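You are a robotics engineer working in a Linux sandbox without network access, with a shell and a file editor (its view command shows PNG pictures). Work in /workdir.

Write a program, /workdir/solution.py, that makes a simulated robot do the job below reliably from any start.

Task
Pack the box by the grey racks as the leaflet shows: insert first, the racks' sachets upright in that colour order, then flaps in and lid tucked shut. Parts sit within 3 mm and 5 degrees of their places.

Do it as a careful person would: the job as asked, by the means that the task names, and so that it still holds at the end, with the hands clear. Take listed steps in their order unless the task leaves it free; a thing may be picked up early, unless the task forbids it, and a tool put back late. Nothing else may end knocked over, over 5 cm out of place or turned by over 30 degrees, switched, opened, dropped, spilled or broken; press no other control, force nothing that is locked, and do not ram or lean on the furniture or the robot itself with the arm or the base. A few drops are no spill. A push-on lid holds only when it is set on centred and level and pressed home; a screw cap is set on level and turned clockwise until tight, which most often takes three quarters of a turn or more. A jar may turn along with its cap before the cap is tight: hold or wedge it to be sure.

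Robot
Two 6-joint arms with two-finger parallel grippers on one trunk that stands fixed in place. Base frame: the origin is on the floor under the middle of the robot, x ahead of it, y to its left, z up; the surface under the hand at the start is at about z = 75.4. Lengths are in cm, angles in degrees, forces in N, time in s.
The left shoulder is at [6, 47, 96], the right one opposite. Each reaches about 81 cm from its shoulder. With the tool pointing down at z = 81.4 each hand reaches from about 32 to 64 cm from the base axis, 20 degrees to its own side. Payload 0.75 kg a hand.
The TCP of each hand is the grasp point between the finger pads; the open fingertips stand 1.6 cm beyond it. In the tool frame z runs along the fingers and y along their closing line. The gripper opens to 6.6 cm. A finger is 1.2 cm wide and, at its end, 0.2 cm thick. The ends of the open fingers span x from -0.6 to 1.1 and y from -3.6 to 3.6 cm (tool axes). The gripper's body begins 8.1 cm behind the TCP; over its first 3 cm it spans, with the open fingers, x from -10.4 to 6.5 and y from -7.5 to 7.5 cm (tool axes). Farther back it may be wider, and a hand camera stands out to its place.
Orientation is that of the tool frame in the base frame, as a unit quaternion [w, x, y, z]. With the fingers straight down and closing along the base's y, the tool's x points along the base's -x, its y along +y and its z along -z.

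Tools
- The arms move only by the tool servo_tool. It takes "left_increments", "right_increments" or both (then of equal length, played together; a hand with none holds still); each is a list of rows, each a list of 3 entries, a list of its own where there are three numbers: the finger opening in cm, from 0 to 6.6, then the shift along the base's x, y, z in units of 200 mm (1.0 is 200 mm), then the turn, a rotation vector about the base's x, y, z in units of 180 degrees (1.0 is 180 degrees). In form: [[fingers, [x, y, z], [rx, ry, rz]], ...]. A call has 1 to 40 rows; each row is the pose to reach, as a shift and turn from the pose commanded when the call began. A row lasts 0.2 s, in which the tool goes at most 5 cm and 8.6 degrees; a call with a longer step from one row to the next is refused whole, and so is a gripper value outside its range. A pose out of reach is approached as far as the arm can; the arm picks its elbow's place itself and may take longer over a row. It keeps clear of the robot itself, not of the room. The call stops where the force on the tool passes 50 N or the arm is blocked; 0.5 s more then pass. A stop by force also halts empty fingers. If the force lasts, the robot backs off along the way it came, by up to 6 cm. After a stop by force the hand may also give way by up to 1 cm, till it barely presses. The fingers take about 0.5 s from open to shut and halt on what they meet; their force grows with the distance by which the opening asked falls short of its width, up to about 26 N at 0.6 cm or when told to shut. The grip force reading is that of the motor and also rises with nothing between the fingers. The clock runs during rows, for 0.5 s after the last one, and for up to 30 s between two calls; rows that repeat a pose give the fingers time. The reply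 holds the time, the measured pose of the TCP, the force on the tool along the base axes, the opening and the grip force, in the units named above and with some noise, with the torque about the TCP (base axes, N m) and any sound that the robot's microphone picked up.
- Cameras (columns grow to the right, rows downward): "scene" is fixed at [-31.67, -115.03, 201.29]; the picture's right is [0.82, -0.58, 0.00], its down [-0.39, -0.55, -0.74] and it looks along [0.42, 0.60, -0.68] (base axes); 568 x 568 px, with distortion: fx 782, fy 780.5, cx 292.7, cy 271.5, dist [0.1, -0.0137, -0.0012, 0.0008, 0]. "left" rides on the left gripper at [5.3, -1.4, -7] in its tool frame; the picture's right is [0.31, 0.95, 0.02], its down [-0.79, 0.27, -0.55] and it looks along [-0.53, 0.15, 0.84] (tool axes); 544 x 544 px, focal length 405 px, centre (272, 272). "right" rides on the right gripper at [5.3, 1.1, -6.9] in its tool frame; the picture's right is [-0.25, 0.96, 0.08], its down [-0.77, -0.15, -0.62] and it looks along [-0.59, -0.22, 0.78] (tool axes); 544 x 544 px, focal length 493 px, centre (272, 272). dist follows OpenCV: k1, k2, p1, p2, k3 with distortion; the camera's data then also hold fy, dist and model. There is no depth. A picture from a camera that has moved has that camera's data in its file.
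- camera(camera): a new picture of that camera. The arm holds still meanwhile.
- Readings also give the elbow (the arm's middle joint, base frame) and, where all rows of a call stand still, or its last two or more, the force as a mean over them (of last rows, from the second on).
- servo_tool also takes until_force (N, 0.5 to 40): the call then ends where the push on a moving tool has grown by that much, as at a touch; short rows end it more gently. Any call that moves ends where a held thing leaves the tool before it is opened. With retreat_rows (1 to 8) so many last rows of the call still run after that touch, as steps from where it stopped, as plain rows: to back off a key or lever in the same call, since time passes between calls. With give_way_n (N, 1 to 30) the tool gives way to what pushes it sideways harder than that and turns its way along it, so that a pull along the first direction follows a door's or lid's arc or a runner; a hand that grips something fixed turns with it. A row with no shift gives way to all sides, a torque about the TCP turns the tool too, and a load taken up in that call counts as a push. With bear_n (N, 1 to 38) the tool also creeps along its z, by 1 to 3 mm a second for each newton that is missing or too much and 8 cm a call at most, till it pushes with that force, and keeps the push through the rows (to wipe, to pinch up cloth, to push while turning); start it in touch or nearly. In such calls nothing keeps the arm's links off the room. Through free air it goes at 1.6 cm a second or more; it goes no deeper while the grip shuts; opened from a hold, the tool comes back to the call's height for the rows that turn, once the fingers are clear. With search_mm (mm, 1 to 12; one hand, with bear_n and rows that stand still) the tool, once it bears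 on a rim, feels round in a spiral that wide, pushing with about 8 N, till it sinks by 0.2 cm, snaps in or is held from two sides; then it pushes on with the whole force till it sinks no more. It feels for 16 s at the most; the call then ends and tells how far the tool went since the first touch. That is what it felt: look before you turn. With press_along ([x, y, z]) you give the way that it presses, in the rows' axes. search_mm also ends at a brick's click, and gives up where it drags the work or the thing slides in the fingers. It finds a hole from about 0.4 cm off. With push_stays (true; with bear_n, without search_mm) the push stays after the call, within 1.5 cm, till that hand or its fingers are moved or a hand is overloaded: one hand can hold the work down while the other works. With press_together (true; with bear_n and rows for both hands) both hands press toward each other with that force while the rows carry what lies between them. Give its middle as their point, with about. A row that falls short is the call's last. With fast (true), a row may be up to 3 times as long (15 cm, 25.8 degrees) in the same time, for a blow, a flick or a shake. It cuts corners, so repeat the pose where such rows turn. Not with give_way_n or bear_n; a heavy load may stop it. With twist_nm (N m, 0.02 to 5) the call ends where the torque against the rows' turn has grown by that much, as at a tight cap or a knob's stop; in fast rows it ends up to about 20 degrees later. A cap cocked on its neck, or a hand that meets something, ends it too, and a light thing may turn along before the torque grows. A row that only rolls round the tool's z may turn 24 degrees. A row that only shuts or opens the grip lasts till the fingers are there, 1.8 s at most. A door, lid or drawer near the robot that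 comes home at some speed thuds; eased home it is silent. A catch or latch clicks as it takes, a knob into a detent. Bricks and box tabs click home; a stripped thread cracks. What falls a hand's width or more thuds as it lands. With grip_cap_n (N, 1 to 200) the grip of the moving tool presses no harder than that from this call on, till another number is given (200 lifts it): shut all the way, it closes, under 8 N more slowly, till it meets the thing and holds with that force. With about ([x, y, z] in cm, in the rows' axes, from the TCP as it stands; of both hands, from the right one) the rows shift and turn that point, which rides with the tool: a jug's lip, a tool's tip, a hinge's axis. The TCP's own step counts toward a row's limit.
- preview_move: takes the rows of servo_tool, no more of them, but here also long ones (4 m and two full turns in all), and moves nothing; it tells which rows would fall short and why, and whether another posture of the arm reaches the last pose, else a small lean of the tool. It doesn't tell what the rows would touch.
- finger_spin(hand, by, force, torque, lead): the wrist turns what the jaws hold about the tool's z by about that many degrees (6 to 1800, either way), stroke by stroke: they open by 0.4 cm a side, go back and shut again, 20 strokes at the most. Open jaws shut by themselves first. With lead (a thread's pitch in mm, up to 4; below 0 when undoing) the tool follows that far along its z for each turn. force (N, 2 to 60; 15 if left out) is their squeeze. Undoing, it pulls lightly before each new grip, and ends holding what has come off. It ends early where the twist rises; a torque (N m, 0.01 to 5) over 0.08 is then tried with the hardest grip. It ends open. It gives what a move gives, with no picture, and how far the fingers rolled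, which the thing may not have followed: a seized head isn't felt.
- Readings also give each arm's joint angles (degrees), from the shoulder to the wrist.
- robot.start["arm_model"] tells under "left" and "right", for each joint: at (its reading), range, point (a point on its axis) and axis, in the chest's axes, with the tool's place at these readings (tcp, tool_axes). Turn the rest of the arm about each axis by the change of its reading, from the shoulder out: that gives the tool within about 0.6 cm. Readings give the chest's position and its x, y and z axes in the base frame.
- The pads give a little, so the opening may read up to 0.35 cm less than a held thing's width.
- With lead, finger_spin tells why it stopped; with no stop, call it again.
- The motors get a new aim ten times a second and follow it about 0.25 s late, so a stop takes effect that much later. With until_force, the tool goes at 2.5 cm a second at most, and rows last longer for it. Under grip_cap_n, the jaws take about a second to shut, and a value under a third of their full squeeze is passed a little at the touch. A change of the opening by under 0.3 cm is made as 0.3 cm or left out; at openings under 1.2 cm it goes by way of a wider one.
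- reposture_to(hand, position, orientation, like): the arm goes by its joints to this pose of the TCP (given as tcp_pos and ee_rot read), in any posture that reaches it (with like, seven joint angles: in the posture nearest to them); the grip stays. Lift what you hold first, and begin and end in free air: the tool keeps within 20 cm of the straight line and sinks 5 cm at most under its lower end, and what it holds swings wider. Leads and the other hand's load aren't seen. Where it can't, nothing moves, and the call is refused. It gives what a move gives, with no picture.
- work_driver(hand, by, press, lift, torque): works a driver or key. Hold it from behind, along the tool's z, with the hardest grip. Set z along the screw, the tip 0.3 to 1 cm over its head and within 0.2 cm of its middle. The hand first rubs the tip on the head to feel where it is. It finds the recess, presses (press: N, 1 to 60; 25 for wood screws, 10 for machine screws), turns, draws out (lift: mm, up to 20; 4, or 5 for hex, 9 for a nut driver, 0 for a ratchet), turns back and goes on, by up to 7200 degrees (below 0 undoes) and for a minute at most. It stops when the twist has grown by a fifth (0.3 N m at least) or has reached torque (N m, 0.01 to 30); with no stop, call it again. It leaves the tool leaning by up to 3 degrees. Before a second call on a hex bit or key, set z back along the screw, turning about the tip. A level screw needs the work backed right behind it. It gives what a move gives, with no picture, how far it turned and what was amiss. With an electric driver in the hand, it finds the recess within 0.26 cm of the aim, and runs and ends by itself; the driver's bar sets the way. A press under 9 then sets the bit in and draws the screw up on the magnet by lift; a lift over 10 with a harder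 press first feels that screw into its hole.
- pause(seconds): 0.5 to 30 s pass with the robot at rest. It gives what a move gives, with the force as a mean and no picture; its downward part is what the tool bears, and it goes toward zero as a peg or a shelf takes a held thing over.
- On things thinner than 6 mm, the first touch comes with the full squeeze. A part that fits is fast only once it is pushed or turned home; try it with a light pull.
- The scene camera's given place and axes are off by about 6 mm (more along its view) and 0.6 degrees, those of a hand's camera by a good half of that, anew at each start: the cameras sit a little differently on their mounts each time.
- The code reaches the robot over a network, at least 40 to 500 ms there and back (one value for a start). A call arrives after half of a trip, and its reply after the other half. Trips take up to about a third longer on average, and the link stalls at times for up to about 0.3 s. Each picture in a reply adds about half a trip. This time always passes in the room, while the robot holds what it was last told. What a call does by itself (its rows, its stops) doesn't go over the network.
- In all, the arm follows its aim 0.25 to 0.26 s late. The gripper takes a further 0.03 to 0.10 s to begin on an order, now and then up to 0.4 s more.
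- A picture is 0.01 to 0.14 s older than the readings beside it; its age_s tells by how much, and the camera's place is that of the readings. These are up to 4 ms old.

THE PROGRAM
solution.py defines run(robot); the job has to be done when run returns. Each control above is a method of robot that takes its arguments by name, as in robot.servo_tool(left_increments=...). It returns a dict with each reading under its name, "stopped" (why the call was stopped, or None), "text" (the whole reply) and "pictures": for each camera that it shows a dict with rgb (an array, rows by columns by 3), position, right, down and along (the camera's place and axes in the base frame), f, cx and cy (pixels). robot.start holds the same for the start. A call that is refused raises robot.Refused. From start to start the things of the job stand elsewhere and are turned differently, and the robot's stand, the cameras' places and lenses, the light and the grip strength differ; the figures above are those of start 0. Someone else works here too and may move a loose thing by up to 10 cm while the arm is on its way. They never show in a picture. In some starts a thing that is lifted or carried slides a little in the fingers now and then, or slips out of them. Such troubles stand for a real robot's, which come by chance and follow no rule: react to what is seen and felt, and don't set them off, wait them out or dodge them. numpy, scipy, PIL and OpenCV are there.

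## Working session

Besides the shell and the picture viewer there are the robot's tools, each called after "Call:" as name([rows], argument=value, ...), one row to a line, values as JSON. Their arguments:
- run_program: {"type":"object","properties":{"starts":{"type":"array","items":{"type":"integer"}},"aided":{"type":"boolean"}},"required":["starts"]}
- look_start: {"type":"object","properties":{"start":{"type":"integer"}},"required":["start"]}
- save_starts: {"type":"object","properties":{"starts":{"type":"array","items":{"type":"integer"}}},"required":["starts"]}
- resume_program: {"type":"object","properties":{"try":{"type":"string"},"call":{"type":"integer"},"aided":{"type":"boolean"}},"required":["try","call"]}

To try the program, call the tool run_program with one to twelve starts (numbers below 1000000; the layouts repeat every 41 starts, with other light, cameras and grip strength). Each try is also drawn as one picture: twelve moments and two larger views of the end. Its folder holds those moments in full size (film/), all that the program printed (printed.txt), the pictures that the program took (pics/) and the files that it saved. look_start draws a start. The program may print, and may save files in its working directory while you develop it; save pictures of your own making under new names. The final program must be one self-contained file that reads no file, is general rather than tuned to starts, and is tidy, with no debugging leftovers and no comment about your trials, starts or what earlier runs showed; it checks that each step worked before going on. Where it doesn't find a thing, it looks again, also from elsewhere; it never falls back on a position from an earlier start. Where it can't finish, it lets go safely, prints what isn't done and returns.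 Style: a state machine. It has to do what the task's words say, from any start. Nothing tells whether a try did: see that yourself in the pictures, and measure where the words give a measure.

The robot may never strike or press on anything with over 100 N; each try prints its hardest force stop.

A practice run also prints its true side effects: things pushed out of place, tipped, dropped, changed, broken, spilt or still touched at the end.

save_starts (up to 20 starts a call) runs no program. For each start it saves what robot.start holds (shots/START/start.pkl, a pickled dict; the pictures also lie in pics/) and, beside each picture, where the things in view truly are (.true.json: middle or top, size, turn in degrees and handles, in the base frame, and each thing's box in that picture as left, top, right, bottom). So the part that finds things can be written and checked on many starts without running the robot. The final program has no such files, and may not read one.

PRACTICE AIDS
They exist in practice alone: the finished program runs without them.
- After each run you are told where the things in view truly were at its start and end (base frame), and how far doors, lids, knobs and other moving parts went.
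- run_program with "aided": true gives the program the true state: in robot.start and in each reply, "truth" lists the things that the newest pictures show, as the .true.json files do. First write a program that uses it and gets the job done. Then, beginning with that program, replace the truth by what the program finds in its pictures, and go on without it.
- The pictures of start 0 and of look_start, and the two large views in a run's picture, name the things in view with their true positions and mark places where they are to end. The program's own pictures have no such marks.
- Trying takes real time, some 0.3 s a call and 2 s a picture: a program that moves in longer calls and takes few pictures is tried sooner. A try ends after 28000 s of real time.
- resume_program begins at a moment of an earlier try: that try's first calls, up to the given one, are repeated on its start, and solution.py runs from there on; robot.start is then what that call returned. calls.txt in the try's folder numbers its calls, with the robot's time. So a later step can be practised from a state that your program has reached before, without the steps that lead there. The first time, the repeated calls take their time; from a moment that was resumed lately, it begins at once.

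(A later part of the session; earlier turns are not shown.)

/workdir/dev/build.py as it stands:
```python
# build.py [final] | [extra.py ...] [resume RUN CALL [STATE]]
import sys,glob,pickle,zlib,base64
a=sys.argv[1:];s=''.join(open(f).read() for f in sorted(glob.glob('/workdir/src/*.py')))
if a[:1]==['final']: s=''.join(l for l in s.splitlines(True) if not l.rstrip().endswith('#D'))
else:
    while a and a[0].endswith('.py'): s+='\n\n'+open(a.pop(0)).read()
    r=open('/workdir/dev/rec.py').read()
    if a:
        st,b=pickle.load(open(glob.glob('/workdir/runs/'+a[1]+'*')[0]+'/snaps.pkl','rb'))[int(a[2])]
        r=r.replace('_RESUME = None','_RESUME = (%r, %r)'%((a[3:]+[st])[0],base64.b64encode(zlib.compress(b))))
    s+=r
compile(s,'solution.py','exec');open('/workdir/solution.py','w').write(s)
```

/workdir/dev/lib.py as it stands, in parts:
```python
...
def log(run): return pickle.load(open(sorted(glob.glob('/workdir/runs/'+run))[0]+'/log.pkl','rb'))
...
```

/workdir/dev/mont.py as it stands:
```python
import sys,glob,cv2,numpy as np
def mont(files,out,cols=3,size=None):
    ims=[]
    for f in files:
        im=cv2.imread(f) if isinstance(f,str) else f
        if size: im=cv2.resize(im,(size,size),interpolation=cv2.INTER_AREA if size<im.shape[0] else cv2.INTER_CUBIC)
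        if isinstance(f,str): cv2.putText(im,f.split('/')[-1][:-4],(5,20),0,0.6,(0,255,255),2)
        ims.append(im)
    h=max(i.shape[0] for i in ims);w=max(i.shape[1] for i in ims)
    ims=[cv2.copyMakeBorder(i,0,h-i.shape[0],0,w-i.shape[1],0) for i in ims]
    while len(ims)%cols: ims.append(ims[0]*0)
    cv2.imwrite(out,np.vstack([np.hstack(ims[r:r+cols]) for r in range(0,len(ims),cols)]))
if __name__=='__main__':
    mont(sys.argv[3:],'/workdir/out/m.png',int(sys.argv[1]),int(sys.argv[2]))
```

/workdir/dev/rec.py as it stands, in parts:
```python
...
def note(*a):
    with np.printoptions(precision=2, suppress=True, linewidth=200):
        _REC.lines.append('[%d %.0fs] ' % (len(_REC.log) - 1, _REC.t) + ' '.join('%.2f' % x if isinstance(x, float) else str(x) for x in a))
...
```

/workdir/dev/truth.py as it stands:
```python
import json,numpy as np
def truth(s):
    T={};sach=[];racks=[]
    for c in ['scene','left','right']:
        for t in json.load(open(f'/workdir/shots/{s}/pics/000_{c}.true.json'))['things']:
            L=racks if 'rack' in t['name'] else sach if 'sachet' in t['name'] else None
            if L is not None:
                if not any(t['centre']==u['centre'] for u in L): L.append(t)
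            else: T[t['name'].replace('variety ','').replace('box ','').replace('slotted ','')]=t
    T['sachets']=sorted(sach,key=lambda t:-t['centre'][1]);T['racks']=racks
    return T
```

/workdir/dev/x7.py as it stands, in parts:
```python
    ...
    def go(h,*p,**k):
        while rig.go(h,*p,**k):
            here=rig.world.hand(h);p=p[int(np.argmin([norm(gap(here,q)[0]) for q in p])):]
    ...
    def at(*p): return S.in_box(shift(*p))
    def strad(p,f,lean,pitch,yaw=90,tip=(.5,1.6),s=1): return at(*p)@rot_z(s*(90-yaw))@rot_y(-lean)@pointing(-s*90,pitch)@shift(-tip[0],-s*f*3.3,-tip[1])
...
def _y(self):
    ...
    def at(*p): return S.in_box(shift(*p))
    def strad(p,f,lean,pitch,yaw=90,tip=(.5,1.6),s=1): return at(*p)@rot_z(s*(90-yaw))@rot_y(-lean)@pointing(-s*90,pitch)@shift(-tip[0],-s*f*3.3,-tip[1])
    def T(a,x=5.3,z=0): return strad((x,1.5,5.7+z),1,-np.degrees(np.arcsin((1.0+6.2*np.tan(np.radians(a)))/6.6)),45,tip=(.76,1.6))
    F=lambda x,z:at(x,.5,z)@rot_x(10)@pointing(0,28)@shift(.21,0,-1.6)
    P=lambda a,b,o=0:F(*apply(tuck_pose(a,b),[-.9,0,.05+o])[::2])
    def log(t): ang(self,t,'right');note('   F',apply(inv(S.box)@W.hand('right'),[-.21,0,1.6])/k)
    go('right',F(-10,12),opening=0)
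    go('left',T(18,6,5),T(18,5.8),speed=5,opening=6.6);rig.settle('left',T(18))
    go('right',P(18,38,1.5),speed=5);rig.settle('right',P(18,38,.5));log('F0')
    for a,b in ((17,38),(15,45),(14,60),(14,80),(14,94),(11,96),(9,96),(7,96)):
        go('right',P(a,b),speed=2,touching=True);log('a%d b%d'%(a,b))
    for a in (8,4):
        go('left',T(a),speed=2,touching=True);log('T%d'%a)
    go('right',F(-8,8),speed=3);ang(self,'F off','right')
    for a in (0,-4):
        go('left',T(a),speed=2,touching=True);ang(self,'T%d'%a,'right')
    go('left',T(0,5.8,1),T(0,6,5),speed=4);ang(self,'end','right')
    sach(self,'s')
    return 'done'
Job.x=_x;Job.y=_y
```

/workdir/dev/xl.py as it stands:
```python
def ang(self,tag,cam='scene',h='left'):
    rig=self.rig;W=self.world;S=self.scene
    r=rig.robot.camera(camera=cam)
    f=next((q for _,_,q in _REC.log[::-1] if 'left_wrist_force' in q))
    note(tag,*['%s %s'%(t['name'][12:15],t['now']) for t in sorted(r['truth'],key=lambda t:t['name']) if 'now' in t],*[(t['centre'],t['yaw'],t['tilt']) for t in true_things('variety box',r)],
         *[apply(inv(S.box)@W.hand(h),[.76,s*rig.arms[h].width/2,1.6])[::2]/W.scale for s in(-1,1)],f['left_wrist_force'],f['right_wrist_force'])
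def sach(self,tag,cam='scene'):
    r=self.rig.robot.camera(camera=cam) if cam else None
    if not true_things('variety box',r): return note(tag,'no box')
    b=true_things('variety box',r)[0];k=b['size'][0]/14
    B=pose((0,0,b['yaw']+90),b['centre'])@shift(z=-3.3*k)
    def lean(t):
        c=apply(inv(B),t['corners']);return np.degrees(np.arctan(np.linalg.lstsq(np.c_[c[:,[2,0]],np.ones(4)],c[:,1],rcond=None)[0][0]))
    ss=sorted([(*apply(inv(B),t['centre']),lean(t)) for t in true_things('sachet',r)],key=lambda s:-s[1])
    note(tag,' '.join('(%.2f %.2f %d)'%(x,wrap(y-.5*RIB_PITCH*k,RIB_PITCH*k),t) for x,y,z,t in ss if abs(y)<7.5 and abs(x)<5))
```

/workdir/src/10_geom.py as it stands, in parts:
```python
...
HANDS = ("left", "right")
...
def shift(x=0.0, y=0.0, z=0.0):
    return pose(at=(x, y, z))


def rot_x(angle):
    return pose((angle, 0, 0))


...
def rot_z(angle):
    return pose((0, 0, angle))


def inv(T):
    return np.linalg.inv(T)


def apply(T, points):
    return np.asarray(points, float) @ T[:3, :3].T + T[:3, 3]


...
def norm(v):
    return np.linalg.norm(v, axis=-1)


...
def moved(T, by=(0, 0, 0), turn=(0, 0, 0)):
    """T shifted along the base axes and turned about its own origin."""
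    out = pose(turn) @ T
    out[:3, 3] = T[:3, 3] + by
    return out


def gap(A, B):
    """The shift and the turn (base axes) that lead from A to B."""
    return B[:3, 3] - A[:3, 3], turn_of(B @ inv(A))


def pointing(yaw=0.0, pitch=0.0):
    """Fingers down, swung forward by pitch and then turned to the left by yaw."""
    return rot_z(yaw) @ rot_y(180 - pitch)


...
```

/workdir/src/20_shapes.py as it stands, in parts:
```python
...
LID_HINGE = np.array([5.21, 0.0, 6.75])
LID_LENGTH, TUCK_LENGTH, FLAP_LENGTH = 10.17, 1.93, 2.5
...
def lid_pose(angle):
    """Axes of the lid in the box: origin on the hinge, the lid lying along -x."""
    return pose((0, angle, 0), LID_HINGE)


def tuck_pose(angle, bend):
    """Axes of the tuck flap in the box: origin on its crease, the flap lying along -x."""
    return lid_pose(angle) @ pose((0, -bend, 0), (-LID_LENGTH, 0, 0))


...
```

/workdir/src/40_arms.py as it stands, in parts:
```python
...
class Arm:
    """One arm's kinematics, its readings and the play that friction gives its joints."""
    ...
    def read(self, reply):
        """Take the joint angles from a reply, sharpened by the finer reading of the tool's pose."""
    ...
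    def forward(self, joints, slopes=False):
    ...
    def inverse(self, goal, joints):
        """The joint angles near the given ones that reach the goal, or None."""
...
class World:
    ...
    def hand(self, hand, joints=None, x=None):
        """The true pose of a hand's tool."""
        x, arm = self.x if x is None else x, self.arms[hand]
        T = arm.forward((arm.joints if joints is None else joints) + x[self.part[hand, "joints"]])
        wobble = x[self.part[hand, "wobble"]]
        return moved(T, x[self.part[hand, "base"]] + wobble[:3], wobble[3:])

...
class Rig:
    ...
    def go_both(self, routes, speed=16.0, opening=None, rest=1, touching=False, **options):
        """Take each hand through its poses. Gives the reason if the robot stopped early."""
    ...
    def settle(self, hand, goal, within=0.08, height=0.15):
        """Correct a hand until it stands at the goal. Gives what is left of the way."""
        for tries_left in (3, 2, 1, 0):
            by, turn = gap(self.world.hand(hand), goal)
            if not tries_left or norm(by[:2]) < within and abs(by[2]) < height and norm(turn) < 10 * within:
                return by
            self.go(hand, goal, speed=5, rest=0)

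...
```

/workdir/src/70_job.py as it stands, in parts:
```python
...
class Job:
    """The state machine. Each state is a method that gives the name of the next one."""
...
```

```bash
cd /workdir && cat > /tmp/c.py <<'EOF'
exec(open('/workdir/dev/lib.py').read())
for runs in (['012*','019*'],['011_start0'],['011_start36'],['011_start14']):
  L=log(runs[0]);st=L[0][2];L=L[1:]+[x for r in runs[1:] for x in log(r)[1:]]
  for h in HANDS:
    a=Arm(st,h);C=a.reading.copy();X=[];Y=[]
    for n,k,r in L:
        if n!='servo_tool' or 'refused' in r: continue
        a.read(r)
        if r['stopped'] or 'out of reach' in r['text']: break
        if h+'_increments' in k:
            _,by,tu=k[h+'_increments'][-1];C=moved(C,20*np.array(by),180*np.array(tu))
        q=a.inverse(C,a.joints)
        if q is None: continue
        _,J=a.forward(a.joints,True)
        tau=np.degrees(J[:3]).T@np.array(r[h+'_wrist_force'])+J[3:].T@(100*np.array(r[h+'_moment']))
        X.append(q-a.joints);Y.append(-tau)
    X=np.array(X);Y=np.array(Y)
    print(runs[0],h,len(X),'K Ncm/deg',np.array([np.polyfit(X[:,i],Y[:,i],1)[0] for i in range(6)]),'r',np.array([np.corrcoef(X[:,i],Y[:,i])[0,1] for i in range(6)]))
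EOF
python3 /tmp/c.py
```

```text
012* left 317 K Ncm/deg [  2.7   76.42 151.41  -6.63  40.77  -0.46] r [ 0.01  0.45  0.35 -0.15  0.18 -0.1 ]
012* right 317 K Ncm/deg [-119.43  129.82   20.18  -25.1    72.37    0.33] r [-0.49  0.6   0.06 -0.36  0.49  0.05]
011_start0 left 15 K Ncm/deg [  43.15   10.56  263.24   16.27 -153.88   -1.79] r [ 0.35  0.11  0.84  0.7  -0.52 -0.35]
011_start0 right 15 K Ncm/deg [  42.63  -46.67  106.64    5.35 -154.84    2.17] r [ 0.61 -0.83  0.49  0.04 -0.51  0.15]
011_start36 left 15 K Ncm/deg [  16.27    6.89  330.15   19.26 -382.2    -2.08] r [ 0.05  0.04  0.92  0.46 -0.78 -0.32]
011_start36 right 15 K Ncm/deg [  49.97  -41.81  344.07   21.88 -353.66   -2.77] r [ 0.1  -0.34  0.95  0.48 -0.69 -0.41]
011_start14 left 15 K Ncm/deg [  58.57  -30.7   280.49   22.02 -230.24   -2.36] r [ 0.28 -0.27  0.86  0.7  -0.52 -0.24]
011_start14 right 15 K Ncm/deg [156.54 -24.62 445.93  14.97 -49.14  -1.29] r [ 0.58 -0.34  0.61  0.19 -0.09 -0.08]
```

```bash
cd /workdir && cat > /tmp/c.py <<'EOF'
exec(open('/workdir/dev/lib.py').read())
st=log('012*')[0][2]
for h in HANDS:
  X=[];Y=[]
  for run in ('012*','015*','016*','019*','020*'):
    L=log(run)[1:]
    a=Arm(st,h);prev=None
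    for n,k,r in L:
        if n!='servo_tool' or 'refused' in r: continue
        q0=a.joints;a.read(r)
        _,J=a.forward(a.joints,True)
        tau=np.degrees(J[:3]).T@np.array(r[h+'_wrist_force'])+J[3:].T@(100*np.array(r[h+'_moment']))
        if prev is not None and h+'_increments' in k and not r['stopped']:
            _,by,tu=k[h+'_increments'][-1]
            if 20*norm(by)<2.5:
                q=a.inverse(moved(a.forward(q0),20*np.array(by),180*np.array(tu)),q0)
                if q is not None: X.append(q-a.joints);Y.append(prev-tau)
        prev=tau
  X=np.array(X);Y=np.array(Y)
  print(h,len(X),'K Ncm/deg',(X*Y).sum(0)/(X*X).sum(0),'r',np.array([np.corrcoef(X[:,i],Y[:,i])[0,1] for i in range(6)]),np.abs(X).max(0),np.abs(Y).max(0))
L=log('019*');a=Arm(st,'left')
for i in (48,50,52,54,56,58):
    r=L[i][2];a.read(r);print(i,a.joints,r['left_wrist_force'],r['left_moment'],np.array(L[i][1].get('left_increments',[[0,[0]*3]])[-1][1])*20)
EOF
python3 /tmp/c.py
```

```text
left 105 K Ncm/deg [186.21  69.51 582.81  11.65 -26.93  -0.45] r [ 0.29  0.29  0.7   0.14 -0.03 -0.03] [0.58 2.86 1.3  2.11 1.1  3.65] [ 367.42  613.2  1228.99  111.5   957.26   43.18]
right 65 K Ncm/deg [ 26.52  48.68 649.03 -23.04 -85.27  -3.  ] r [ 0.04  0.13  0.83 -0.19 -0.11 -0.12] [0.45 2.63 1.24 1.   0.75 0.87] [ 296.61  537.69 1069.     98.64  695.76   17.85]
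48 [ 37.52  43.52  79.17  59.52  58.86 -78.29] [15.6, -11.2, -5.6] [0.09, -0.11, 0.04] [0 0 0]
50 [ 38.19  40.81  83.06  60.12  53.78 -82.2 ] [15.2, -8.7, -4.7] [-0.09, 0.26, -0.12] [-0.23  0.06 -0.29]
52 [ 38.72  39.38  85.16  60.53  50.78 -84.99] [15.3, -8.3, -2.9] [0.04, 0.27, -0.28] [-0.15 -0.   -0.15]
54 [ 39.14  38.54  86.37  60.42  48.26 -86.79] [15.9, -7.1, -1.9] [0.03, 0.31, -0.24] [-0.14 -0.   -0.15]
56 [ 39.55  37.42  88.27  61.11  45.39 -89.7 ] [13.1, -5.8, -1.1] [-0.05, 0.38, -0.21] [-0.12 -0.   -0.16]
58 [ 40.24  37.43  88.49  61.09  45.39 -89.81] [10.7, -7.5, -2.9] [-0.1, 0.15, -0.04] [0 0 0]
```

```bash
cd /workdir && cat > /tmp/c.py <<'EOF'
exec(open('/workdir/dev/lib.py').read())
st=log('012*')[0][2]
def tr(run,h,i0,i1):
    L=log(run);a=Arm(st,h);a.read(L[i0][2]);C=a.forward(a.joints);F0=np.array(L[i0][2][h+'_wrist_force']);print(run,h)
    for i in range(i0+1,i1+1):
        n,k,r=L[i]
        if n!='servo_tool': continue
        a.read(r)
        if h+'_increments' in k:
            _,by,tu=k[h+'_increments'][-1];C=moved(C,20*np.array(by),180*np.array(tu))
        T,J=a.forward(a.joints,True)
        print(i,'lag',a.inverse(C,a.joints)-a.joints,gap(T,C)[0],'dF',np.array(r[h+'_wrist_force'])-F0)
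    print(np.degrees(J[:3]).round(0))
tr('019*','left',34,58);tr('015*','right',13,23);tr('015*','left',2,10);tr('016*','left',14,30)
EOF
python3 /tmp/c.py 2>&1 | tail -60
```

```text
Traceback (most recent call last):
  File "/tmp/c.py", line 14, in <module>
    tr('019*','left',34,58);tr('015*','right',13,23);tr('015*','left',2,10);tr('016*','left',14,30)
    ~~^^^^^^^^^^^^^^^^^^^^^
  File "/tmp/c.py", line 4, in tr
    L=log(run);a=Arm(st,h);a.read(L[i0][2]);C=a.forward(a.joints);F0=np.array(L[i0][2][h+'_wrist_force']);print(run,h)
                           ~~~~~~^^^^^^^^^^
  File "/workdir/src/40_arms.py", line 34, in read
    joints = np.array(reply[self.hand + "_joint angles"])[self.JOINTS]
                      ~~~~~^^^^^^^^^^^^^^^^^^^^^^^^^^^^^
KeyError: 'left_joint angles'
```

```bash
cd /workdir && sed -i "s/L=log(run);a=Arm(st,h);/L=log(run);a=Arm(st,h);i0-=L[i0][0]=='camera';/" /tmp/c.py && python3 /tmp/c.py 2>&1 | tail -60
```

```text
019* left
35 lag [ 0.01 -0.01  0.01 -0.   -0.08  0.  ] [ 0.01 -0.01 -0.  ] dF [ 0.4 -0.3  0.9]
36 lag [ 0.01 -0.01  0.01 -0.   -0.08  0.  ] [ 0.01 -0.01 -0.  ] dF [ 0.3 -0.2  1.1]
37 lag [ 0.01 -0.01  0.01 -0.   -0.08  0.  ] [ 0.01 -0.01 -0.  ] dF [ 0.9 -0.4  0.9]
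38 lag [ 0.01 -0.01  0.01 -0.   -0.08  0.  ] [ 0.01 -0.01 -0.  ] dF [0.3 0.3 1. ]
40 lag [ 0.    0.04 -0.    0.   -0.07 -0.  ] [ 0.02 -0.   -0.04] dF [0.  0.8 1.3]
42 lag [-0.03  0.06  0.02 -0.01 -0.06 -0.  ] [ 0.02  0.03 -0.08] dF [-0.2  1.2  0.8]
44 lag [-0.03  0.06  0.02 -0.03 -0.06  0.08] [ 0.03  0.04 -0.08] dF [0.4 0.3 1.2]
46 lag [-0.03  0.06  0.02 -0.03 -0.06  0.08] [ 0.03  0.04 -0.08] dF [-0.4  0.9  1.4]
48 lag [-0.03  0.06  0.02 -0.03 -0.06  0.08] [ 0.03  0.04 -0.08] dF [0.9 0.  2.2]
50 lag [ 0.21  0.72 -0.17 -0.25  0.07  0.04] [-0.24 -0.04 -0.64] dF [0.5 2.5 3.1]
52 lag [ 0.34  0.96 -0.13 -0.33 -0.05  0.27] [-0.35 -0.07 -0.9 ] dF [0.6 2.9 4.9]
54 lag [ 0.59  0.73  0.67  0.28 -0.58 -0.5 ] [-0.65 -0.09 -1.04] dF [1.2 4.1 5.9]
56 lag [ 0.84  0.89  0.67  0.28 -0.7  -0.24] [-0.83 -0.2  -1.2 ] dF [-1.6  5.4  6.7]
58 lag [ 0.15  0.88  0.45  0.3  -0.7  -0.12] [-0.2   0.13 -1.06] dF [-4.   3.7  4.9]
[[-45.  -9. -24.   1. -20.   0.]
 [-34.   7.  20. -10.   1.   0.]
 [ -0. -55. -32.  10.   3.  -0.]]
015* right
14 lag [-0.01 -0.28 -0.67 -0.17  0.05  0.31] [0.3  0.35 0.62] dF [ -8.6 -14.3  -2. ]
16 lag [-0.09 -0.27  0.48 -0.06 -0.11  0.3 ] [-0.05 -0.22 -0.01] dF [1.  1.2 2.2]
17 lag [-0.23 -0.24  0.54  0.71  0.22 -0.16] [-0.15 -0.35 -0.13] dF [2.5 4.9 4.1]
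18 lag [-0.21 -0.1   0.39  0.24  0.97 -0.19] [-0.2  -0.53 -0.26] dF [3.3 6.8 2.6]
20 lag [-0.33  0.38  0.39  0.4   1.05 -0.81] [-0.21 -0.69 -0.69] dF [-0.8  0.1  3.4]
21 lag [-0.27  0.84  0.44  0.36  1.05 -0.55] [-0.33 -0.77 -1.13] dF [-3.9 -3.6  8.7]
22 lag [-0.37  1.31  0.43  0.34  1.05 -0.73] [-0.32 -0.91 -1.53] dF [-8.3 -7.1  9.6]
[[-41.  -7. -21.  -8. -10.   0.]
 [ 31. -10. -29.   6. -15.  -0.]
 [  0. -51. -32.  -0.  -8.  -0.]]
015* left
3 lag [ 0.13 -0.42 -0.45 -0.36  0.02  0.1 ] [ 0.16 -0.33  0.64] dF [-9.  12.2 -3.3]
5 lag [ 0.15 -0.51  0.6  -0.02  0.13 -0.34] [-0.28  0.18  0.1 ] dF [ 4.9 -6.6  2.2]
7 lag [ 0.15 -0.21  0.72  0.6   0.14 -0.65] [-0.45  0.24 -0.25] dF [ 4.5 -6.2  4.5]
8 lag [ 0.19  0.11  0.64  0.74  0.54 -0.37] [-0.57  0.33 -0.54] dF [ 5.4 -6.8  5.2]
9 lag [ 0.33  0.41 -0.04  0.18  0.45 -0.08] [-0.37 -0.01 -0.41] dF [-6.5  9.9  1.5]
[[-42.  -7. -21.  -8.  -9.   0.]
 [-30.  10.  29.  -5.  16.   0.]
 [ -0. -52. -33.  -1.  -8.  -0.]]
016* left
16 lag [-0.05  0.09  0.18  0.29  0.54  0.19] [-0.19  0.21 -0.25] dF [ 10.7 -18.2   4.3]
18 lag [0.23 1.65 0.41 0.31 0.29 0.65] [-0.59  0.34 -1.87] dF [ 5.3 -9.3 11.7]
20 lag [-0.07  1.42  0.64  0.29  0.25  0.57] [-0.39  0.59 -1.77] dF [ 4.2 -9.2  8.1]
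22 lag [-0.28  1.38  0.67  0.16  0.2   0.58] [-0.19  0.72 -1.73] dF [  6.6 -13.4   9.9]
24 lag [-0.37  1.61  0.54  0.21  0.38  0.7 ] [-0.15  0.79 -1.91] dF [  5.9 -13.8  10.5]
26 lag [-0.27  2.02  0.43  0.6   0.41  1.08] [-0.34  0.72 -2.23] dF [  5.7 -12.8  12.1]
28 lag [-0.05  2.39  0.42  0.58  0.43  1.1 ] [-0.57  0.69 -2.58] dF [ 2.9 -7.  14.3]
30 lag [ 0.54 -0.43  0.57  0.14  0.21  0.27] [-0.65 -0.02  0.07] dF [ 11.4 -15.2   0.6]
[[-48.  -6. -18. -11. -12.   0.]
 [-28.  10.  28.  -8.  15.   0.]
 [ -0. -55. -33.   2.  -6.  -0.]]
```

```bash
cd /workdir && python3 - <<'EOF'
s=open('dev/x7.py').read()
i=s.index("    def T(a,x=5.3")
s=s[:i]+'''    def T(a,x=5.25,z=0): return strad((x,1,5.3+z),1,-np.degrees(np.arcsin((1.35+6.1*np.tan(np.radians(a)))/6.6)),45,tip=(.76,1.6))
    F=lambda x,z,p=21:at(x,1,z)@rot_x(10)@pointing(0,p)@shift(.21,0,-1.6)
    def log(t): ang(self,t,'right');note('   F',apply(inv(S.box)@W.hand('right'),[-.21,0,1.6])/k)
    go('right',F(-10,10),opening=0)
    go('left',T(18,6,5),T(14,5.8),speed=5,opening=6.6);rig.settle('left',T(14))
    go('right',F(-7.5,8),speed=5);rig.settle('right',F(-7,7.95));log('F0')
    def P(b):
        x,_,z=apply(tuck_pose(14,b),[-TUCK_LENGTH,0,0]);return F(x,z-.45)
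    go('right',P(38),P(60),P(80),speed=2,touching=True);log('80')
    go('right',F(-4.6,6.9),speed=2,touching=True);log('100')
    for z in (7.3,7.7):
        go('right',F(-4.55,z),speed=2,touching=True);log('up')
    for a,z in ((10,7.5),(7,7.2),(4,7.1)):
        rig.go_both({'left':[T(a,5.1,-.2)],'right':[F(-4.65,z)]},speed=2,touching=True);log('T%d'%a)
    go('right',F(-8,8),speed=3);ang(self,'F off','right')
    for a in (0,-4,-8):
        go('left',T(a),speed=2,touching=True);ang(self,'T%d'%a,'right')
    go('left',T(0,5.8,1),T(0,6,5),speed=4);ang(self,'end','right')
    sach(self,'s')
    return 'done'
Job.x=_x;Job.y=_y
'''
open('dev/x7.py','w').write(s)
EOF
python3 dev/build.py dev/xl.py dev/x7.py resume 019 30 y
```

```text
(no output)
```

Call:
resume_program(try="019_start25", call=394, aided=true)

```text
start 25: the program ran to its end; ended at 647 s after 35 calls; force stops 0; side effects: none; picture: runs/021_start25/film.png
truly, at the start (base frame, cm): variety box middle [40.2, 0.7, 79.0], turned -93.0 degrees; slotted insert middle [50.6, 18.2, 77.1], turned -110.0 degrees; orange sachet middle [37.3, -18.9, 79.5]; orange sachet middle [33.7, 15.9, 79.5]; lemon sachet middle [38.1, -24.9, 79.5]; lemon sachet middle [33.1, 18.9, 79.5]; apple sachet middle [34.4, 13.0, 79.5]; apple sachet middle [31.7, 24.8, 79.5]; berry sachet middle [37.2, -15.8, 79.5]; berry sachet middle [37.2, -12.8, 79.5]; grape sachet middle [37.3, -21.9, 79.5]; grape sachet middle [32.4, 21.9, 79.5]; variety box left dust flap middle [40.9, 8.1, 83.3], turned to 118.0 degrees (shut 0.0, open 150.0); variety box right dust flap middle [40.0, -6.6, 83.3], turned to 118.0 degrees (shut 0.0, open 150.0); variety box tuck flap middle [49.3, 0.2, 92.3], turned to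 62.0 degrees (shut 10.0, open 80.0); variety box lid middle [47.4, 0.3, 87.0], turned to 115.0 degrees (shut 0.0, open 115.0)
truly, at the end (base frame, cm): variety box middle [37.8, -0.1, 79.0], turned -88.0 degrees; orange sachet middle [37.6, 4.0, 79.0]; orange sachet middle [37.4, 5.4, 79.0]; lemon sachet middle [37.6, 1.5, 79.0]; lemon sachet middle [37.8, 2.9, 79.0]; apple sachet middle [38.0, -0.9, 79.0]; apple sachet middle [37.6, 0.4, 79.0]; berry sachet middle [37.9, -3.2, 79.0]; berry sachet middle [38.1, -2.0, 79.0]; grape sachet middle [37.7, -5.6, 79.0]; grape sachet middle [38.1, -4.4, 79.0]; variety box tuck flap middle [32.6, -0.2, 85.1], turned to 58.4 degrees (shut 10.0, open 80.0); variety box lid middle [38.1, 0.0, 84.0], turned to 18.4 degrees (shut 0.0, open 115.0); variety box left dust flap middle [37.9, 5.6, 82.4], turned to 6.7 degrees (shut 0.0, open 150.0); variety box right dust flap middle [38.2, -5.7, 82.4], turned to 6.7 degrees (shut 0.0, open 150.0); sachet rack middle [33.1, 18.9, 77.2], turned -77.0 degrees
truly, parts that move: variety box left dust flap turns from 0 (shut) to 150 (open) degrees: 118 at the start, 1 to 118 on the way, 6.7 at the end; variety box right dust flap turns from 0 (shut) to 150 (open) degrees: 118 at the start, 1 to 118 on the way, 6.7 at the end; variety box tuck flap turns from 10 (shut) to 80 (open) degrees: 62 at the start, 10 to 74.2 on the way, 58.4 at the end; variety box lid turns from 0 (shut) to 115 (open) degrees: 115 at the start, 0.4 to 115 on the way, 18.4 at the end
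```

```bash
cd /workdir && cat runs/021*/notes.txt | cut -c1-170
```

```text
[0 0s] == y
[10 623s] F0 lef 5.7 lid 15.4 rig 5.7 tuc 62.0 ([37.2, -0.2, 79.0], -88.0, 0) [-0.9   8.37] [5.15 5.44] [10.2, -7.5, -6.3] [6.1, 14.2, -5.9]
[10 623s]    F [-7.1   0.92  7.86]
[12 625s] 80 lef 5.6 lid 15.2 rig 5.6 tuc 31.4 ([37.3, -0.1, 79.0], -88.0, 0) [-0.88  8.38] [5.18 5.45] [10.9, -7.7, -5.7] [-7.0, -12.8, 2.2]
[12 625s]    F [-5.77  1.04  7.09]
[13 627s] TEXT ['heard: thud']
[14 627s] 100 lef 5.6 lid 15.2 rig 5.6 tuc 10.0 ([37.3, 0.0, 79.0], -89.0, 0) [-0.85  8.38] [5.21 5.45] [11.1, -8.2, -5.8] [-9.6, -16.7, 0.7]
[14 627s]    F [-5.11  1.13  6.74]
[16 628s] up lef 6.3 lid 17.1 rig 6.3 tuc 12.2 ([37.4, -0.1, 79.0], -88.0, 0) [-0.77  8.58] [5.29 5.65] [8.5, -6.9, -4.8] [-0.6, 1.1, -8.4]
[16 628s]    F [-5.09  1.05  7.12]
[18 630s] up lef 6.9 lid 19.0 rig 6.9 tuc 14.9 ([37.5, -0.1, 79.0], -88.0, 0) [-0.73  8.75] [5.33 5.83] [9.7, -6.5, -4.1] [0.0, 3.7, -9.1]
[18 630s]    F [-5.07  0.99  7.45]
[20 632s] T10 lef 5.1 lid 13.5 rig 5.1 tuc 35.5 ([37.8, -0.1, 79.2], -88.0, 3) [-0.5   8.52] [5.77 6.09] [16.7, -9.6, -1.2] [3.6, 14.5, -5.4]
[20 632s]    F [-5.19  0.94  7.33]
[22 634s] T7 lef 4.7 lid 12.3 rig 4.7 tuc 38.8 ([38.1, -0.1, 79.1], -88.0, 1) [-0.41  8.23] [6.02 6.13] [16.7, -10.5, 0.0] [-6.7, -8.0, 0.9]
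[22 634s]    F [-5.14  0.98  6.91]
[24 636s] T4 lef 3.6 lid 8.9 rig 3.6 tuc 54.1 ([38.3, 0.0, 79.1], -88.0, 2) [-0.32  7.91] [6.21 6.14] [18.2, -11.4, -0.1] [-10.2, -16.5, -1.1]
[24 636s]    F [-5.31  1.06  6.74]
[26 638s] F off lef 3.5 lid 8.5 rig 3.5 tuc 63.2 ([37.8, -0.1, 79.0], -88.0, 0) [-0.83  7.72] [5.67 5.99] [11.3, -8.4, -2.9] [7.2, 15.3, -5.0]
[28 640s] T0 lef 1.2 lid 0.9 rig 1.2 tuc 63.5 ([37.8, -0.1, 79.0], -88.0, 0) [-0.66  6.82] [5.93 5.45] [13.0, -10.6, -5.2] [7.3, 15.7, -5.2]
[30 642s] T-4 lef 1.1 lid 0.7 rig 1.1 tuc 68.2 ([37.8, -0.1, 79.0], -88.0, 0) [-0.62  6.79] [6.05 5.87] [13.3, -11.0, -4.2] [7.2, 16.0, -4.7]
[32 644s] T-8 lef 1.0 lid 0.4 rig 1.0 tuc 74.2 ([37.8, -0.1, 79.0], -88.0, 0) [-0.66  6.75] [6.05 6.25] [12.2, -10.1, -2.0] [6.5, 16.0, -5.2]
[34 647s] end lef 6.7 lid 18.4 rig 6.7 tuc 58.4 ([37.8, -0.1, 79.0], -88.0, 0) [ 0.05 11.54] [ 6.64 10.18] [0.2, -0.2, -7.4] [5.9, 15.8, -4.6]
[35 647s] s (-0.21 -0.07 -7) (-0.06 -0.24 -10) (0.10 -0.10 -4) (-0.14 -0.26 -9) (-0.18 -0.11 0) (0.17 -0.19 -6) (0.23 -0.05 3) (-0.01 0.00 2) (0.15 0.04 6) (-0.29 0.09 6)
[35 647s] == done
[35 647s] real 95.61 cpu 0.36
```

```bash
cd /workdir && python3 - <<'EOF'
s=open('dev/x7.py').read()
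i=s.index("    def T(a,x=5.25")
s=s[:i]+'''    def T(a,x=5.3,z=0): return strad((x,1.5,5.7+z),1,-np.degrees(np.arcsin((1.0+6.2*np.tan(np.radians(a)))/6.6)),45,tip=(.76,1.6))
    F=lambda x,z:at(x,1,z)@rot_x(10)@pointing(0,20)@shift(.6,0,-1.6)
    P=lambda a,b,o=0,d=0:F(*apply(tuck_pose(a,b),[-1.15,0,.05+o])[::2]+[d,0])
    def log(t): ang(self,t,'right');note('   F',apply(inv(S.box)@W.hand('right'),[-.6,0,1.6])/k)
    go('right',F(-10,12),opening=0)
    go('left',T(19,6,5),T(19,5.8),speed=5,opening=6.6);rig.settle('left',T(19))
    go('right',P(19,38,1.5),speed=5);rig.settle('right',P(19,38,.6));log('F0')
    for a,b,d in ((17,38,0),(15,48,0),(14,62,.1),(14,80,.2),(14,100,.3),(11,100,.3),(8,100,.3),(6,100,.3)):
        go('right',P(a,b,0,d),speed=2,touching=True);log('a%d b%d'%(a,b))
    for a in (8,4):
        go('left',T(a),speed=2,touching=True);log('T%d'%a)
    go('right',F(-8,8),speed=3);ang(self,'F off','right')
    for a in (0,-4,-8):
        go('left',T(a),speed=2,touching=True);ang(self,'T%d'%a,'right')
    go('left',T(0,5.8,1),T(0,6,5),speed=4);ang(self,'end','right')
    sach(self,'s')
    return 'done'
Job.x=_x;Job.y=_y
'''
open('dev/x7.py','w').write(s)
EOF
python3 dev/build.py dev/xl.py dev/x7.py resume 019 30 y
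```

```text
(no output)
```

Call:
resume_program(try="019_start25", call=394, aided=true)

```text
start 25: the program ran to its end; ended at 651 s after 41 calls; force stops 0; side effects: none; picture: runs/022_start25/film.png
truly, at the start (base frame, cm): variety box middle [40.2, 0.7, 79.0], turned -93.0 degrees; slotted insert middle [50.6, 18.2, 77.1], turned -110.0 degrees; orange sachet middle [37.3, -18.9, 79.5]; orange sachet middle [33.7, 15.9, 79.5]; lemon sachet middle [38.1, -24.9, 79.5]; lemon sachet middle [33.1, 18.9, 79.5]; apple sachet middle [34.4, 13.0, 79.5]; apple sachet middle [31.7, 24.8, 79.5]; berry sachet middle [37.2, -15.8, 79.5]; berry sachet middle [37.2, -12.8, 79.5]; grape sachet middle [37.3, -21.9, 79.5]; grape sachet middle [32.4, 21.9, 79.5]; variety box left dust flap middle [40.9, 8.1, 83.3], turned to 118.0 degrees (shut 0.0, open 150.0); variety box right dust flap middle [40.0, -6.6, 83.3], turned to 118.0 degrees (shut 0.0, open 150.0); variety box tuck flap middle [49.3, 0.2, 92.3], turned to 62.0 degrees (shut 10.0, open 80.0); variety box lid middle [47.4, 0.3, 87.0], turned to 115.0 degrees (shut 0.0, open 115.0)
truly, at the end (base frame, cm): variety box middle [37.4, -0.2, 79.0], turned -88.0 degrees; slotted insert middle [37.3, -0.3, 77.3], turned -88.0 degrees; orange sachet middle [37.2, 3.8, 79.0]; orange sachet middle [37.0, 5.3, 79.0]; lemon sachet middle [37.2, 1.4, 79.0]; lemon sachet middle [37.4, 2.8, 79.0]; apple sachet middle [37.7, -1.0, 79.0]; apple sachet middle [37.2, 0.3, 79.0]; berry sachet middle [37.5, -3.3, 79.0]; berry sachet middle [37.8, -2.1, 79.0]; grape sachet middle [37.4, -5.7, 79.0]; grape sachet middle [37.7, -4.5, 79.0]; variety box tuck flap middle [32.1, -0.4, 85.0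], turned to 61.3 degrees (shut 10.0, open 80.0); variety box lid middle [37.7, -0.2, 83.9], turned to 17.6 degrees (shut 0.0, open 115.0); variety box left dust flap middle [37.5, 5.5, 82.4], turned to 6.4 degrees (shut 0.0, open 150.0); variety box right dust flap middle [37.9, -5.8, 82.4], turned to 6.4 degrees (shut 0.0, open 150.0)
truly, parts that move: variety box left dust flap turns from 0 (shut) to 150 (open) degrees: 118 at the start, 1.1 to 118 on the way, 6.4 at the end; variety box right dust flap turns from 0 (shut) to 150 (open) degrees: 118 at the start, 1.1 to 118 on the way, 6.4 at the end; variety box tuck flap turns from 10 (shut) to 80 (open) degrees: 62 at the start, 60.2 to 70.8 on the way, 61.3 at the end; variety box lid turns from 0 (shut) to 115 (open) degrees: 115 at the start, 0.6 to 115 on the way, 17.6 at the end
```

```bash
cd /workdir && cat runs/022*/notes.txt | cut -c1-170
```

```text
[0 0s] == y
[10 623s] F0 lef 7.6 lid 21.1 rig 7.6 tuc 62.0 ([37.2, -0.3, 79.0], -88.0, 0) [-0.75  8.98] [5.17 5.78] [0.3, -1.5, -7.7] [5.2, 10.5, -4.0]
[10 623s]    F [-5.69  0.9  10.12]
[12 624s] a17 b38 lef 6.8 lid 18.7 rig 6.8 tuc 61.5 ([37.2, -0.3, 79.0], -88.0, 0) [-0.75  8.98] [5.17 5.78] [-0.4, -1.1, -7.7] [1.5, 3.3, 5.1]
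[12 624s]    F [-5.5   1.16  9.76]
[14 626s] a15 b48 lef 5.8 lid 15.6 rig 5.8 tuc 61.4 ([37.2, -0.3, 79.0], -88.0, 0) [-0.75  8.98] [5.17 5.78] [0.0, -1.4, -6.7] [2.0, 3.8, 4.7]
[14 626s]    F [-5.58  1.26  9.15]
[16 628s] a14 b62 lef 4.9 lid 12.9 rig 4.9 tuc 61.4 ([37.2, -0.3, 79.0], -88.0, 0) [-0.75  8.98] [5.17 5.78] [0.0, -1.1, -6.9] [-1.9, -2.6, 4.2]
[16 628s]    F [-5.68  1.1   8.61]
[18 630s] a14 b80 lef 4.3 lid 11.0 rig 4.3 tuc 60.9 ([37.3, -0.3, 79.0], -88.0, 0) [-0.74  8.98] [5.18 5.79] [0.8, -0.6, -6.5] [-7.2, -14.2, 2.4]
[18 630s]    F [-5.24  1.2   8.43]
[20 631s] a14 b100 lef 3.8 lid 9.3 rig 3.8 tuc 60.2 ([37.3, -0.3, 79.0], -88.0, 0) [-0.72  8.99] [5.2  5.79] [0.6, -0.6, -6.6] [-7.6, -15.3, 1.1]
[20 631s]    F [-4.82  1.24  8.33]
[22 633s] a11 b100 lef 3.0 lid 6.9 rig 3.0 tuc 60.2 ([37.4, -0.3, 79.0], -88.0, 0) [-0.67  8.98] [5.25 5.79] [0.8, -0.1, -7.0] [1.1, 4.0, 5.5]
[22 633s]    F [-4.66  1.11  7.99]
[24 635s] a8 b100 lef 2.0 lid 3.7 rig 2.0 tuc 60.2 ([37.4, -0.3, 79.0], -88.0, 0) [-0.67  8.98] [5.25 5.79] [1.4, -0.1, -7.5] [-6.6, -13.4, 2.1]
[24 635s]    F [-4.8   1.08  7.35]
[26 636s] a6 b100 lef 1.7 lid 2.6 rig 1.7 tuc 60.2 ([37.4, -0.2, 79.0], -88.0, 0) [-0.63  8.97] [5.3  5.79] [1.8, -1.7, -7.8] [-3.5, -7.9, 3.8]
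[26 636s]    F [-4.69  1.49  7.2 ]
[28 639s] T8 lef 1.7 lid 2.6 rig 1.7 tuc 60.2 ([37.5, -0.2, 79.0], -88.0, 0) [-1.13  7.86] [5.32 5.94] [15.2, -11.3, -6.3] [-4.8, -6.9, 2.6]
[28 639s]    F [-4.66  1.48  7.21]
[30 640s] T4 lef 1.7 lid 2.6 rig 1.7 tuc 60.2 ([37.5, -0.2, 79.0], -88.0, 0) [-1.23  7.52] [5.33 6.01] [14.3, -10.6, -6.6] [-4.2, -8.0, 4.0]
[30 640s]    F [-4.66  1.48  7.21]
[32 643s] F off lef 2.9 lid 6.5 rig 2.9 tuc 60.2 ([37.5, -0.2, 79.0], -88.0, 0) [-1.22  7.5 ] [5.34 6.02] [14.8, -10.6, -6.6] [6.8, 16.7, -3.9]
[34 644s] T0 lef 1.4 lid 1.7 rig 1.4 tuc 60.2 ([37.4, -0.2, 79.0], -88.0, 0) [-1.38  6.93] [5.26 5.88] [12.9, -11.5, -4.7] [7.2, 15.5, -5.2]
[36 646s] T-4 lef 1.1 lid 0.8 rig 1.1 tuc 65.0 ([37.4, -0.2, 79.0], -88.0, 0) [-1.34  6.84] [5.36 6.21] [12.7, -9.1, -5.1] [7.1, 16.3, -4.4]
[38 648s] T-8 lef 1.1 lid 0.6 rig 1.1 tuc 70.8 ([37.4, -0.2, 79.0], -88.0, 0) [-1.33  6.8 ] [5.4  6.65] [11.2, -10.1, -2.3] [6.8, 15.6, -5.1]
[40 651s] end lef 6.4 lid 17.6 rig 6.4 tuc 61.3 ([37.4, -0.2, 79.0], -88.0, 0) [-0.6  11.92] [ 6.05 10.87] [-0.8, 0.7, -8.7] [5.9, 16.5, -5.1]
[41 651s] s (-0.21 -0.07 -6) (-0.06 -0.34 -10) (0.10 -0.10 -4) (-0.14 -0.26 -8) (-0.18 -0.11 0) (0.27 -0.19 -5) (0.33 -0.05 4) (-0.01 0.00 2) (0.15 0.04 7) (-0.19 0.09 6)
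[41 651s] == done
[41 651s] real 109.80 cpu 0.40
```

```bash
cd /workdir && python3 - <<'EOF'
s=open('dev/x7.py').read()
i=s.index("    def T(a,x=5.3")
s=s[:i]+'''    T=lambda x,z,y=1:at(x,y,z)@pointing(-75,40)@shift(-.27,0,-1.6)
    def F(p,yaw=0,dx=0,dz=0,low=False):
        R=rot_z(-yaw)@rot_x(24)@pointing(0,15)
        return at(p[0]+dx,1.5-2.7*low,p[2]+dz)@R@shift(.6,1.5 if low else -1.5,-1.6+.55*low)
    def pt(psi,b,s):
        v=apply(tuck_pose(0,b),[-s,0,0])-LID_HINGE
        return apply(lid_pose(psi),[-norm(v),0,0])
    def log(t): ang(self,t,'right');note('   F',apply(inv(S.box)@W.hand('right'),[-.6,1.5,1.6])/k)
    go('right',F([-10,0,12]),opening=3)
    go('left',T(7,11),T(7,5.6),speed=8,opening=0);go('left',T(6.2,5.6),speed=2)
    psi=27.4-5.8;E=lambda b:pt(psi,b,TUCK_LENGTH)
    go('right',F(E(38),0,-1.5,low=True),speed=5);rig.settle('right',F(E(38),0,-.6,low=True));log('F0')
    go('right',F(E(38),low=True),F(E(60),low=True),speed=2,touching=True);log('60')
    go('right',F(E(78),2,.1,low=True),speed=2,touching=True);log('78')
    go('right',F(E(82),10,.1,low=True),speed=2,touching=True);log('82')
    go('right',F(pt(psi+2,96,1.1),28,.2),speed=2,touching=True);log('H')
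    for p in (14,8,4,0,-2):
        go('right',F(pt(p,100,1.1),28,.35),speed=2,touching=True);log('p%d'%p)
    go('left',T(7,5.6),T(7,10),T(0,10,2),T(0,7.3,2),speed=5);log('T')
    go('right',F([-8,0,7.5],28),speed=3);log('F off')
    for z in (6.8,6.2,5.6):
        go('left',T(0,z,2),speed=2,touching=True);ang(self,'T%.1f'%z,'right')
    go('left',T(0,12,2),speed=4);ang(self,'end','right')
    sach(self,'s')
    return 'done'
Job.x=_x;Job.y=_y
'''
open('dev/x7.py','w').write(s)
EOF
python3 dev/build.py dev/xl.py dev/x7.py resume 019 30 y
```

```text
(no output)
```

Call:
resume_program(try="019_start25", call=394, aided=true)

```text
start 25: the program ran to its end; ended at 651 s after 37 calls; force stops 0; side effects: none; picture: runs/023_start25/film.png
truly, at the start (base frame, cm): variety box middle [40.2, 0.7, 79.0], turned -93.0 degrees; slotted insert middle [50.6, 18.2, 77.1], turned -110.0 degrees; orange sachet middle [37.3, -18.9, 79.5]; orange sachet middle [33.7, 15.9, 79.5]; lemon sachet middle [38.1, -24.9, 79.5]; lemon sachet middle [33.1, 18.9, 79.5]; apple sachet middle [34.4, 13.0, 79.5]; apple sachet middle [31.7, 24.8, 79.5]; berry sachet middle [37.2, -15.8, 79.5]; berry sachet middle [37.2, -12.8, 79.5]; grape sachet middle [37.3, -21.9, 79.5]; grape sachet middle [32.4, 21.9, 79.5]; variety box left dust flap middle [40.9, 8.1, 83.3], turned to 118.0 degrees (shut 0.0, open 150.0); variety box right dust flap middle [40.0, -6.6, 83.3], turned to 118.0 degrees (shut 0.0, open 150.0); variety box tuck flap middle [49.3, 0.2, 92.3], turned to 62.0 degrees (shut 10.0, open 80.0); variety box lid middle [47.4, 0.3, 87.0], turned to 115.0 degrees (shut 0.0, open 115.0)
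truly, at the end (base frame, cm): variety box middle [37.8, -1.3, 79.0], turned -87.0 degrees; slotted insert middle [37.7, -1.4, 77.3], turned -87.0 degrees; orange sachet middle [37.4, 2.7, 79.0]; orange sachet middle [37.4, 4.1, 79.0]; lemon sachet middle [37.4, 0.2, 79.0]; lemon sachet middle [37.6, 1.7, 79.0]; apple sachet middle [38.0, -2.1, 79.0]; apple sachet middle [37.5, -0.8, 79.0]; berry sachet middle [37.9, -4.4, 79.0]; berry sachet middle [38.1, -3.2, 79.0]; grape sachet middle [37.8, -6.8, 79.0]; grape sachet middle [38.3, -5.6, 79.0]; variety box tuck flap middle [32.6, -1.6, 84.9], turned to 58.6 degrees (shut 10.0, open 80.0); variety box lid middle [38.1, -1.2, 83.8], turned to 16.9 degrees (shut 0.0, open 115.0); variety box left dust flap middle [37.8, 4.4, 82.4], turned to 6.2 degrees (shut 0.0, open 150.0); variety box right dust flap middle [38.4, -6.9, 82.4], turned to 6.2 degrees (shut 0.0, open 150.0)
truly, parts that move: variety box left dust flap turns from 0 (shut) to 150 (open) degrees: 118 at the start, 0.9 to 118 on the way, 6.2 at the end; variety box right dust flap turns from 0 (shut) to 150 (open) degrees: 118 at the start, 0.9 to 118 on the way, 6.2 at the end; variety box tuck flap turns from 10 (shut) to 80 (open) degrees: 62 at the start, 8.5 to 80 on the way, 58.6 at the end; variety box lid turns from 0 (shut) to 115 (open) degrees: 115 at the start, 0.1 to 115 on the way, 16.9 at the end
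```

```bash
cd /workdir && cat runs/023*/notes.txt | cut -c1-170
```

```text
[0 0s] == y
[6 618s] F0 lef 10.4 lid 28.6 rig 10.4 tuc 62.0 ([36.5, -0.5, 79.0], -87.0, 0) [6.12 4.83] [6.12 4.83] [13.4, -10.9, -5.6] [-8.2, -13.5, -0.9]
[6 618s]    F [-6.2   1.9  11.72]
[8 619s] 60 lef 12.5 lid 33.8 rig 12.5 tuc 34.4 ([36.5, -0.5, 79.0], -87.0, 0) [6.11 4.83] [6.11 4.83] [13.9, -10.8, -6.6] [-8.4, -12.9, 2.0]
[8 619s]    F [-5.42  1.92 11.63]
[10 621s] 78 lef 12.6 lid 34.1 rig 12.6 tuc 16.1 ([36.6, -0.6, 79.0], -86.0, 0) [6.12 4.86] [6.12 4.86] [14.1, -11.8, -6.7] [-10.3, -14.2, -0.1]
[10 621s]    F [-4.87  1.83 11.19]
[11 623s] TEXT ['heard: thud']
[12 623s] 82 lef 11.0 lid 30.2 rig 11.0 tuc 8.5 ([36.7, -0.6, 79.0], -86.0, 0) [6.16 4.9 ] [6.16 4.9 ] [14.6, -11.0, -6.3] [-8.7, -14.5, 2.7]
[12 623s]    F [-4.33  1.91 11.33]
[13 626s] TEXT ['heard: thud']
[14 626s] H lef 9.5 lid 26.4 rig 9.5 tuc 12.6 ([36.9, -0.6, 79.1], -85.0, 1) [6.27 5.  ] [6.27 5.  ] [13.9, -9.7, -6.2] [-9.1, -15.0, 1.2]
[14 626s]    F [-4.42  1.73 10.91]
[15 629s] TEXT ['heard: thud']
[16 629s] p14 lef 4.4 lid 11.5 rig 4.4 tuc 44.6 ([37.1, -0.6, 79.3], -85.0, 3) [6.46 5.13] [6.46 5.13] [13.5, -9.5, -5.9] [-3.9, 3.9, 6.9]
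[16 629s]    F [-4.72  1.77  9.18]
[18 630s] p8 lef 2.4 lid 4.7 rig 2.4 tuc 53.6 ([37.1, -0.6, 79.3], -85.0, 3) [6.46 5.14] [6.46 5.14] [12.1, -9.0, -5.2] [-2.0, 5.0, 6.4]
[18 630s]    F [-5.01  1.8   7.94]
[20 632s] p4 lef 1.5 lid 1.9 rig 1.5 tuc 53.6 ([37.1, -0.6, 79.2], -85.0, 2) [6.46 5.14] [6.46 5.14] [12.6, -8.8, -5.3] [-1.6, 3.5, 6.4]
[20 632s]    F [-5.06  1.7   7.35]
[22 634s] p0 lef 1.2 lid 1.1 rig 1.2 tuc 59.4 ([37.1, -0.6, 79.0], -86.0, 0) [6.36 5.15] [6.36 5.15] [11.2, -9.2, -7.0] [-5.7, -2.6, 5.9]
[22 634s]    F [-5.22  1.6   6.73]
[24 636s] p-2 lef 1.2 lid 0.9 rig 1.2 tuc 62.5 ([37.2, -0.6, 79.0], -86.0, 0) [6.38 5.16] [6.38 5.16] [11.9, -8.9, -7.1] [-9.4, -11.6, 7.4]
[24 636s]    F [-5.18  1.89  6.73]
[26 640s] T lef 1.0 lid 0.4 rig 1.0 tuc 71.4 ([37.5, -0.6, 79.0], -86.0, 0) [1.51 9.69] [1.51 9.69] [0.9, 17.6, 21.2] [-8.2, -8.0, 7.3]
[26 640s]    F [-4.9   1.76  6.57]
[28 643s] F off lef 2.0 lid 3.8 rig 2.0 tuc 59.2 ([37.4, -0.9, 79.0], -86.0, 0) [-0.36  7.1 ] [-0.36  7.1 ] [2.1, -1.1, 3.9] [5.1, 14.8, -6.0]
[28 643s]    F [-8.11  1.49  7.58]
[30 644s] T6.8 lef 1.1 lid 0.6 rig 1.1 tuc 69.9 ([37.6, -1.0, 79.0], -87.0, 0) [-0.18  6.81] [-0.18  6.81] [0.4, -0.8, 7.4] [6.5, 14.8, -5.8]
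[32 646s] T6.2 lef 0.9 lid 0.2 rig 0.9 tuc 80.0 ([37.7, -1.1, 79.0], -87.0, 0) [-0.12  6.7 ] [-0.12  6.7 ] [-3.1, 6.0, 13.2] [5.4, 15.2, -5.8]
[34 648s] T5.6 lef 0.9 lid 0.1 rig 0.9 tuc 80.0 ([37.8, -1.2, 79.0], -87.0, 0) [0.03 6.68] [0.03 6.68] [-1.1, 3.7, 14.5] [6.8, 15.1, -6.3]
[36 650s] end lef 6.2 lid 16.9 rig 6.2 tuc 58.6 ([37.8, -1.3, 79.0], -87.0, 0) [-0.12 11.26] [-0.12 11.26] [-1.7, 0.7, -7.5] [6.8, 14.9, -5.5]
[37 650s] s (-0.12 -0.17 -7) (-0.19 -0.33 -11) (-0.04 -0.10 -4) (-0.32 -0.34 -8) (-0.27 -0.11 -1) (0.16 -0.19 -8) (0.20 -0.05 3) (-0.06 0.00 2) (0.27 0.02 5) (-0.29 0.09 
[37 650s] == done
[37 650s] real 112.20 cpu 0.39
```

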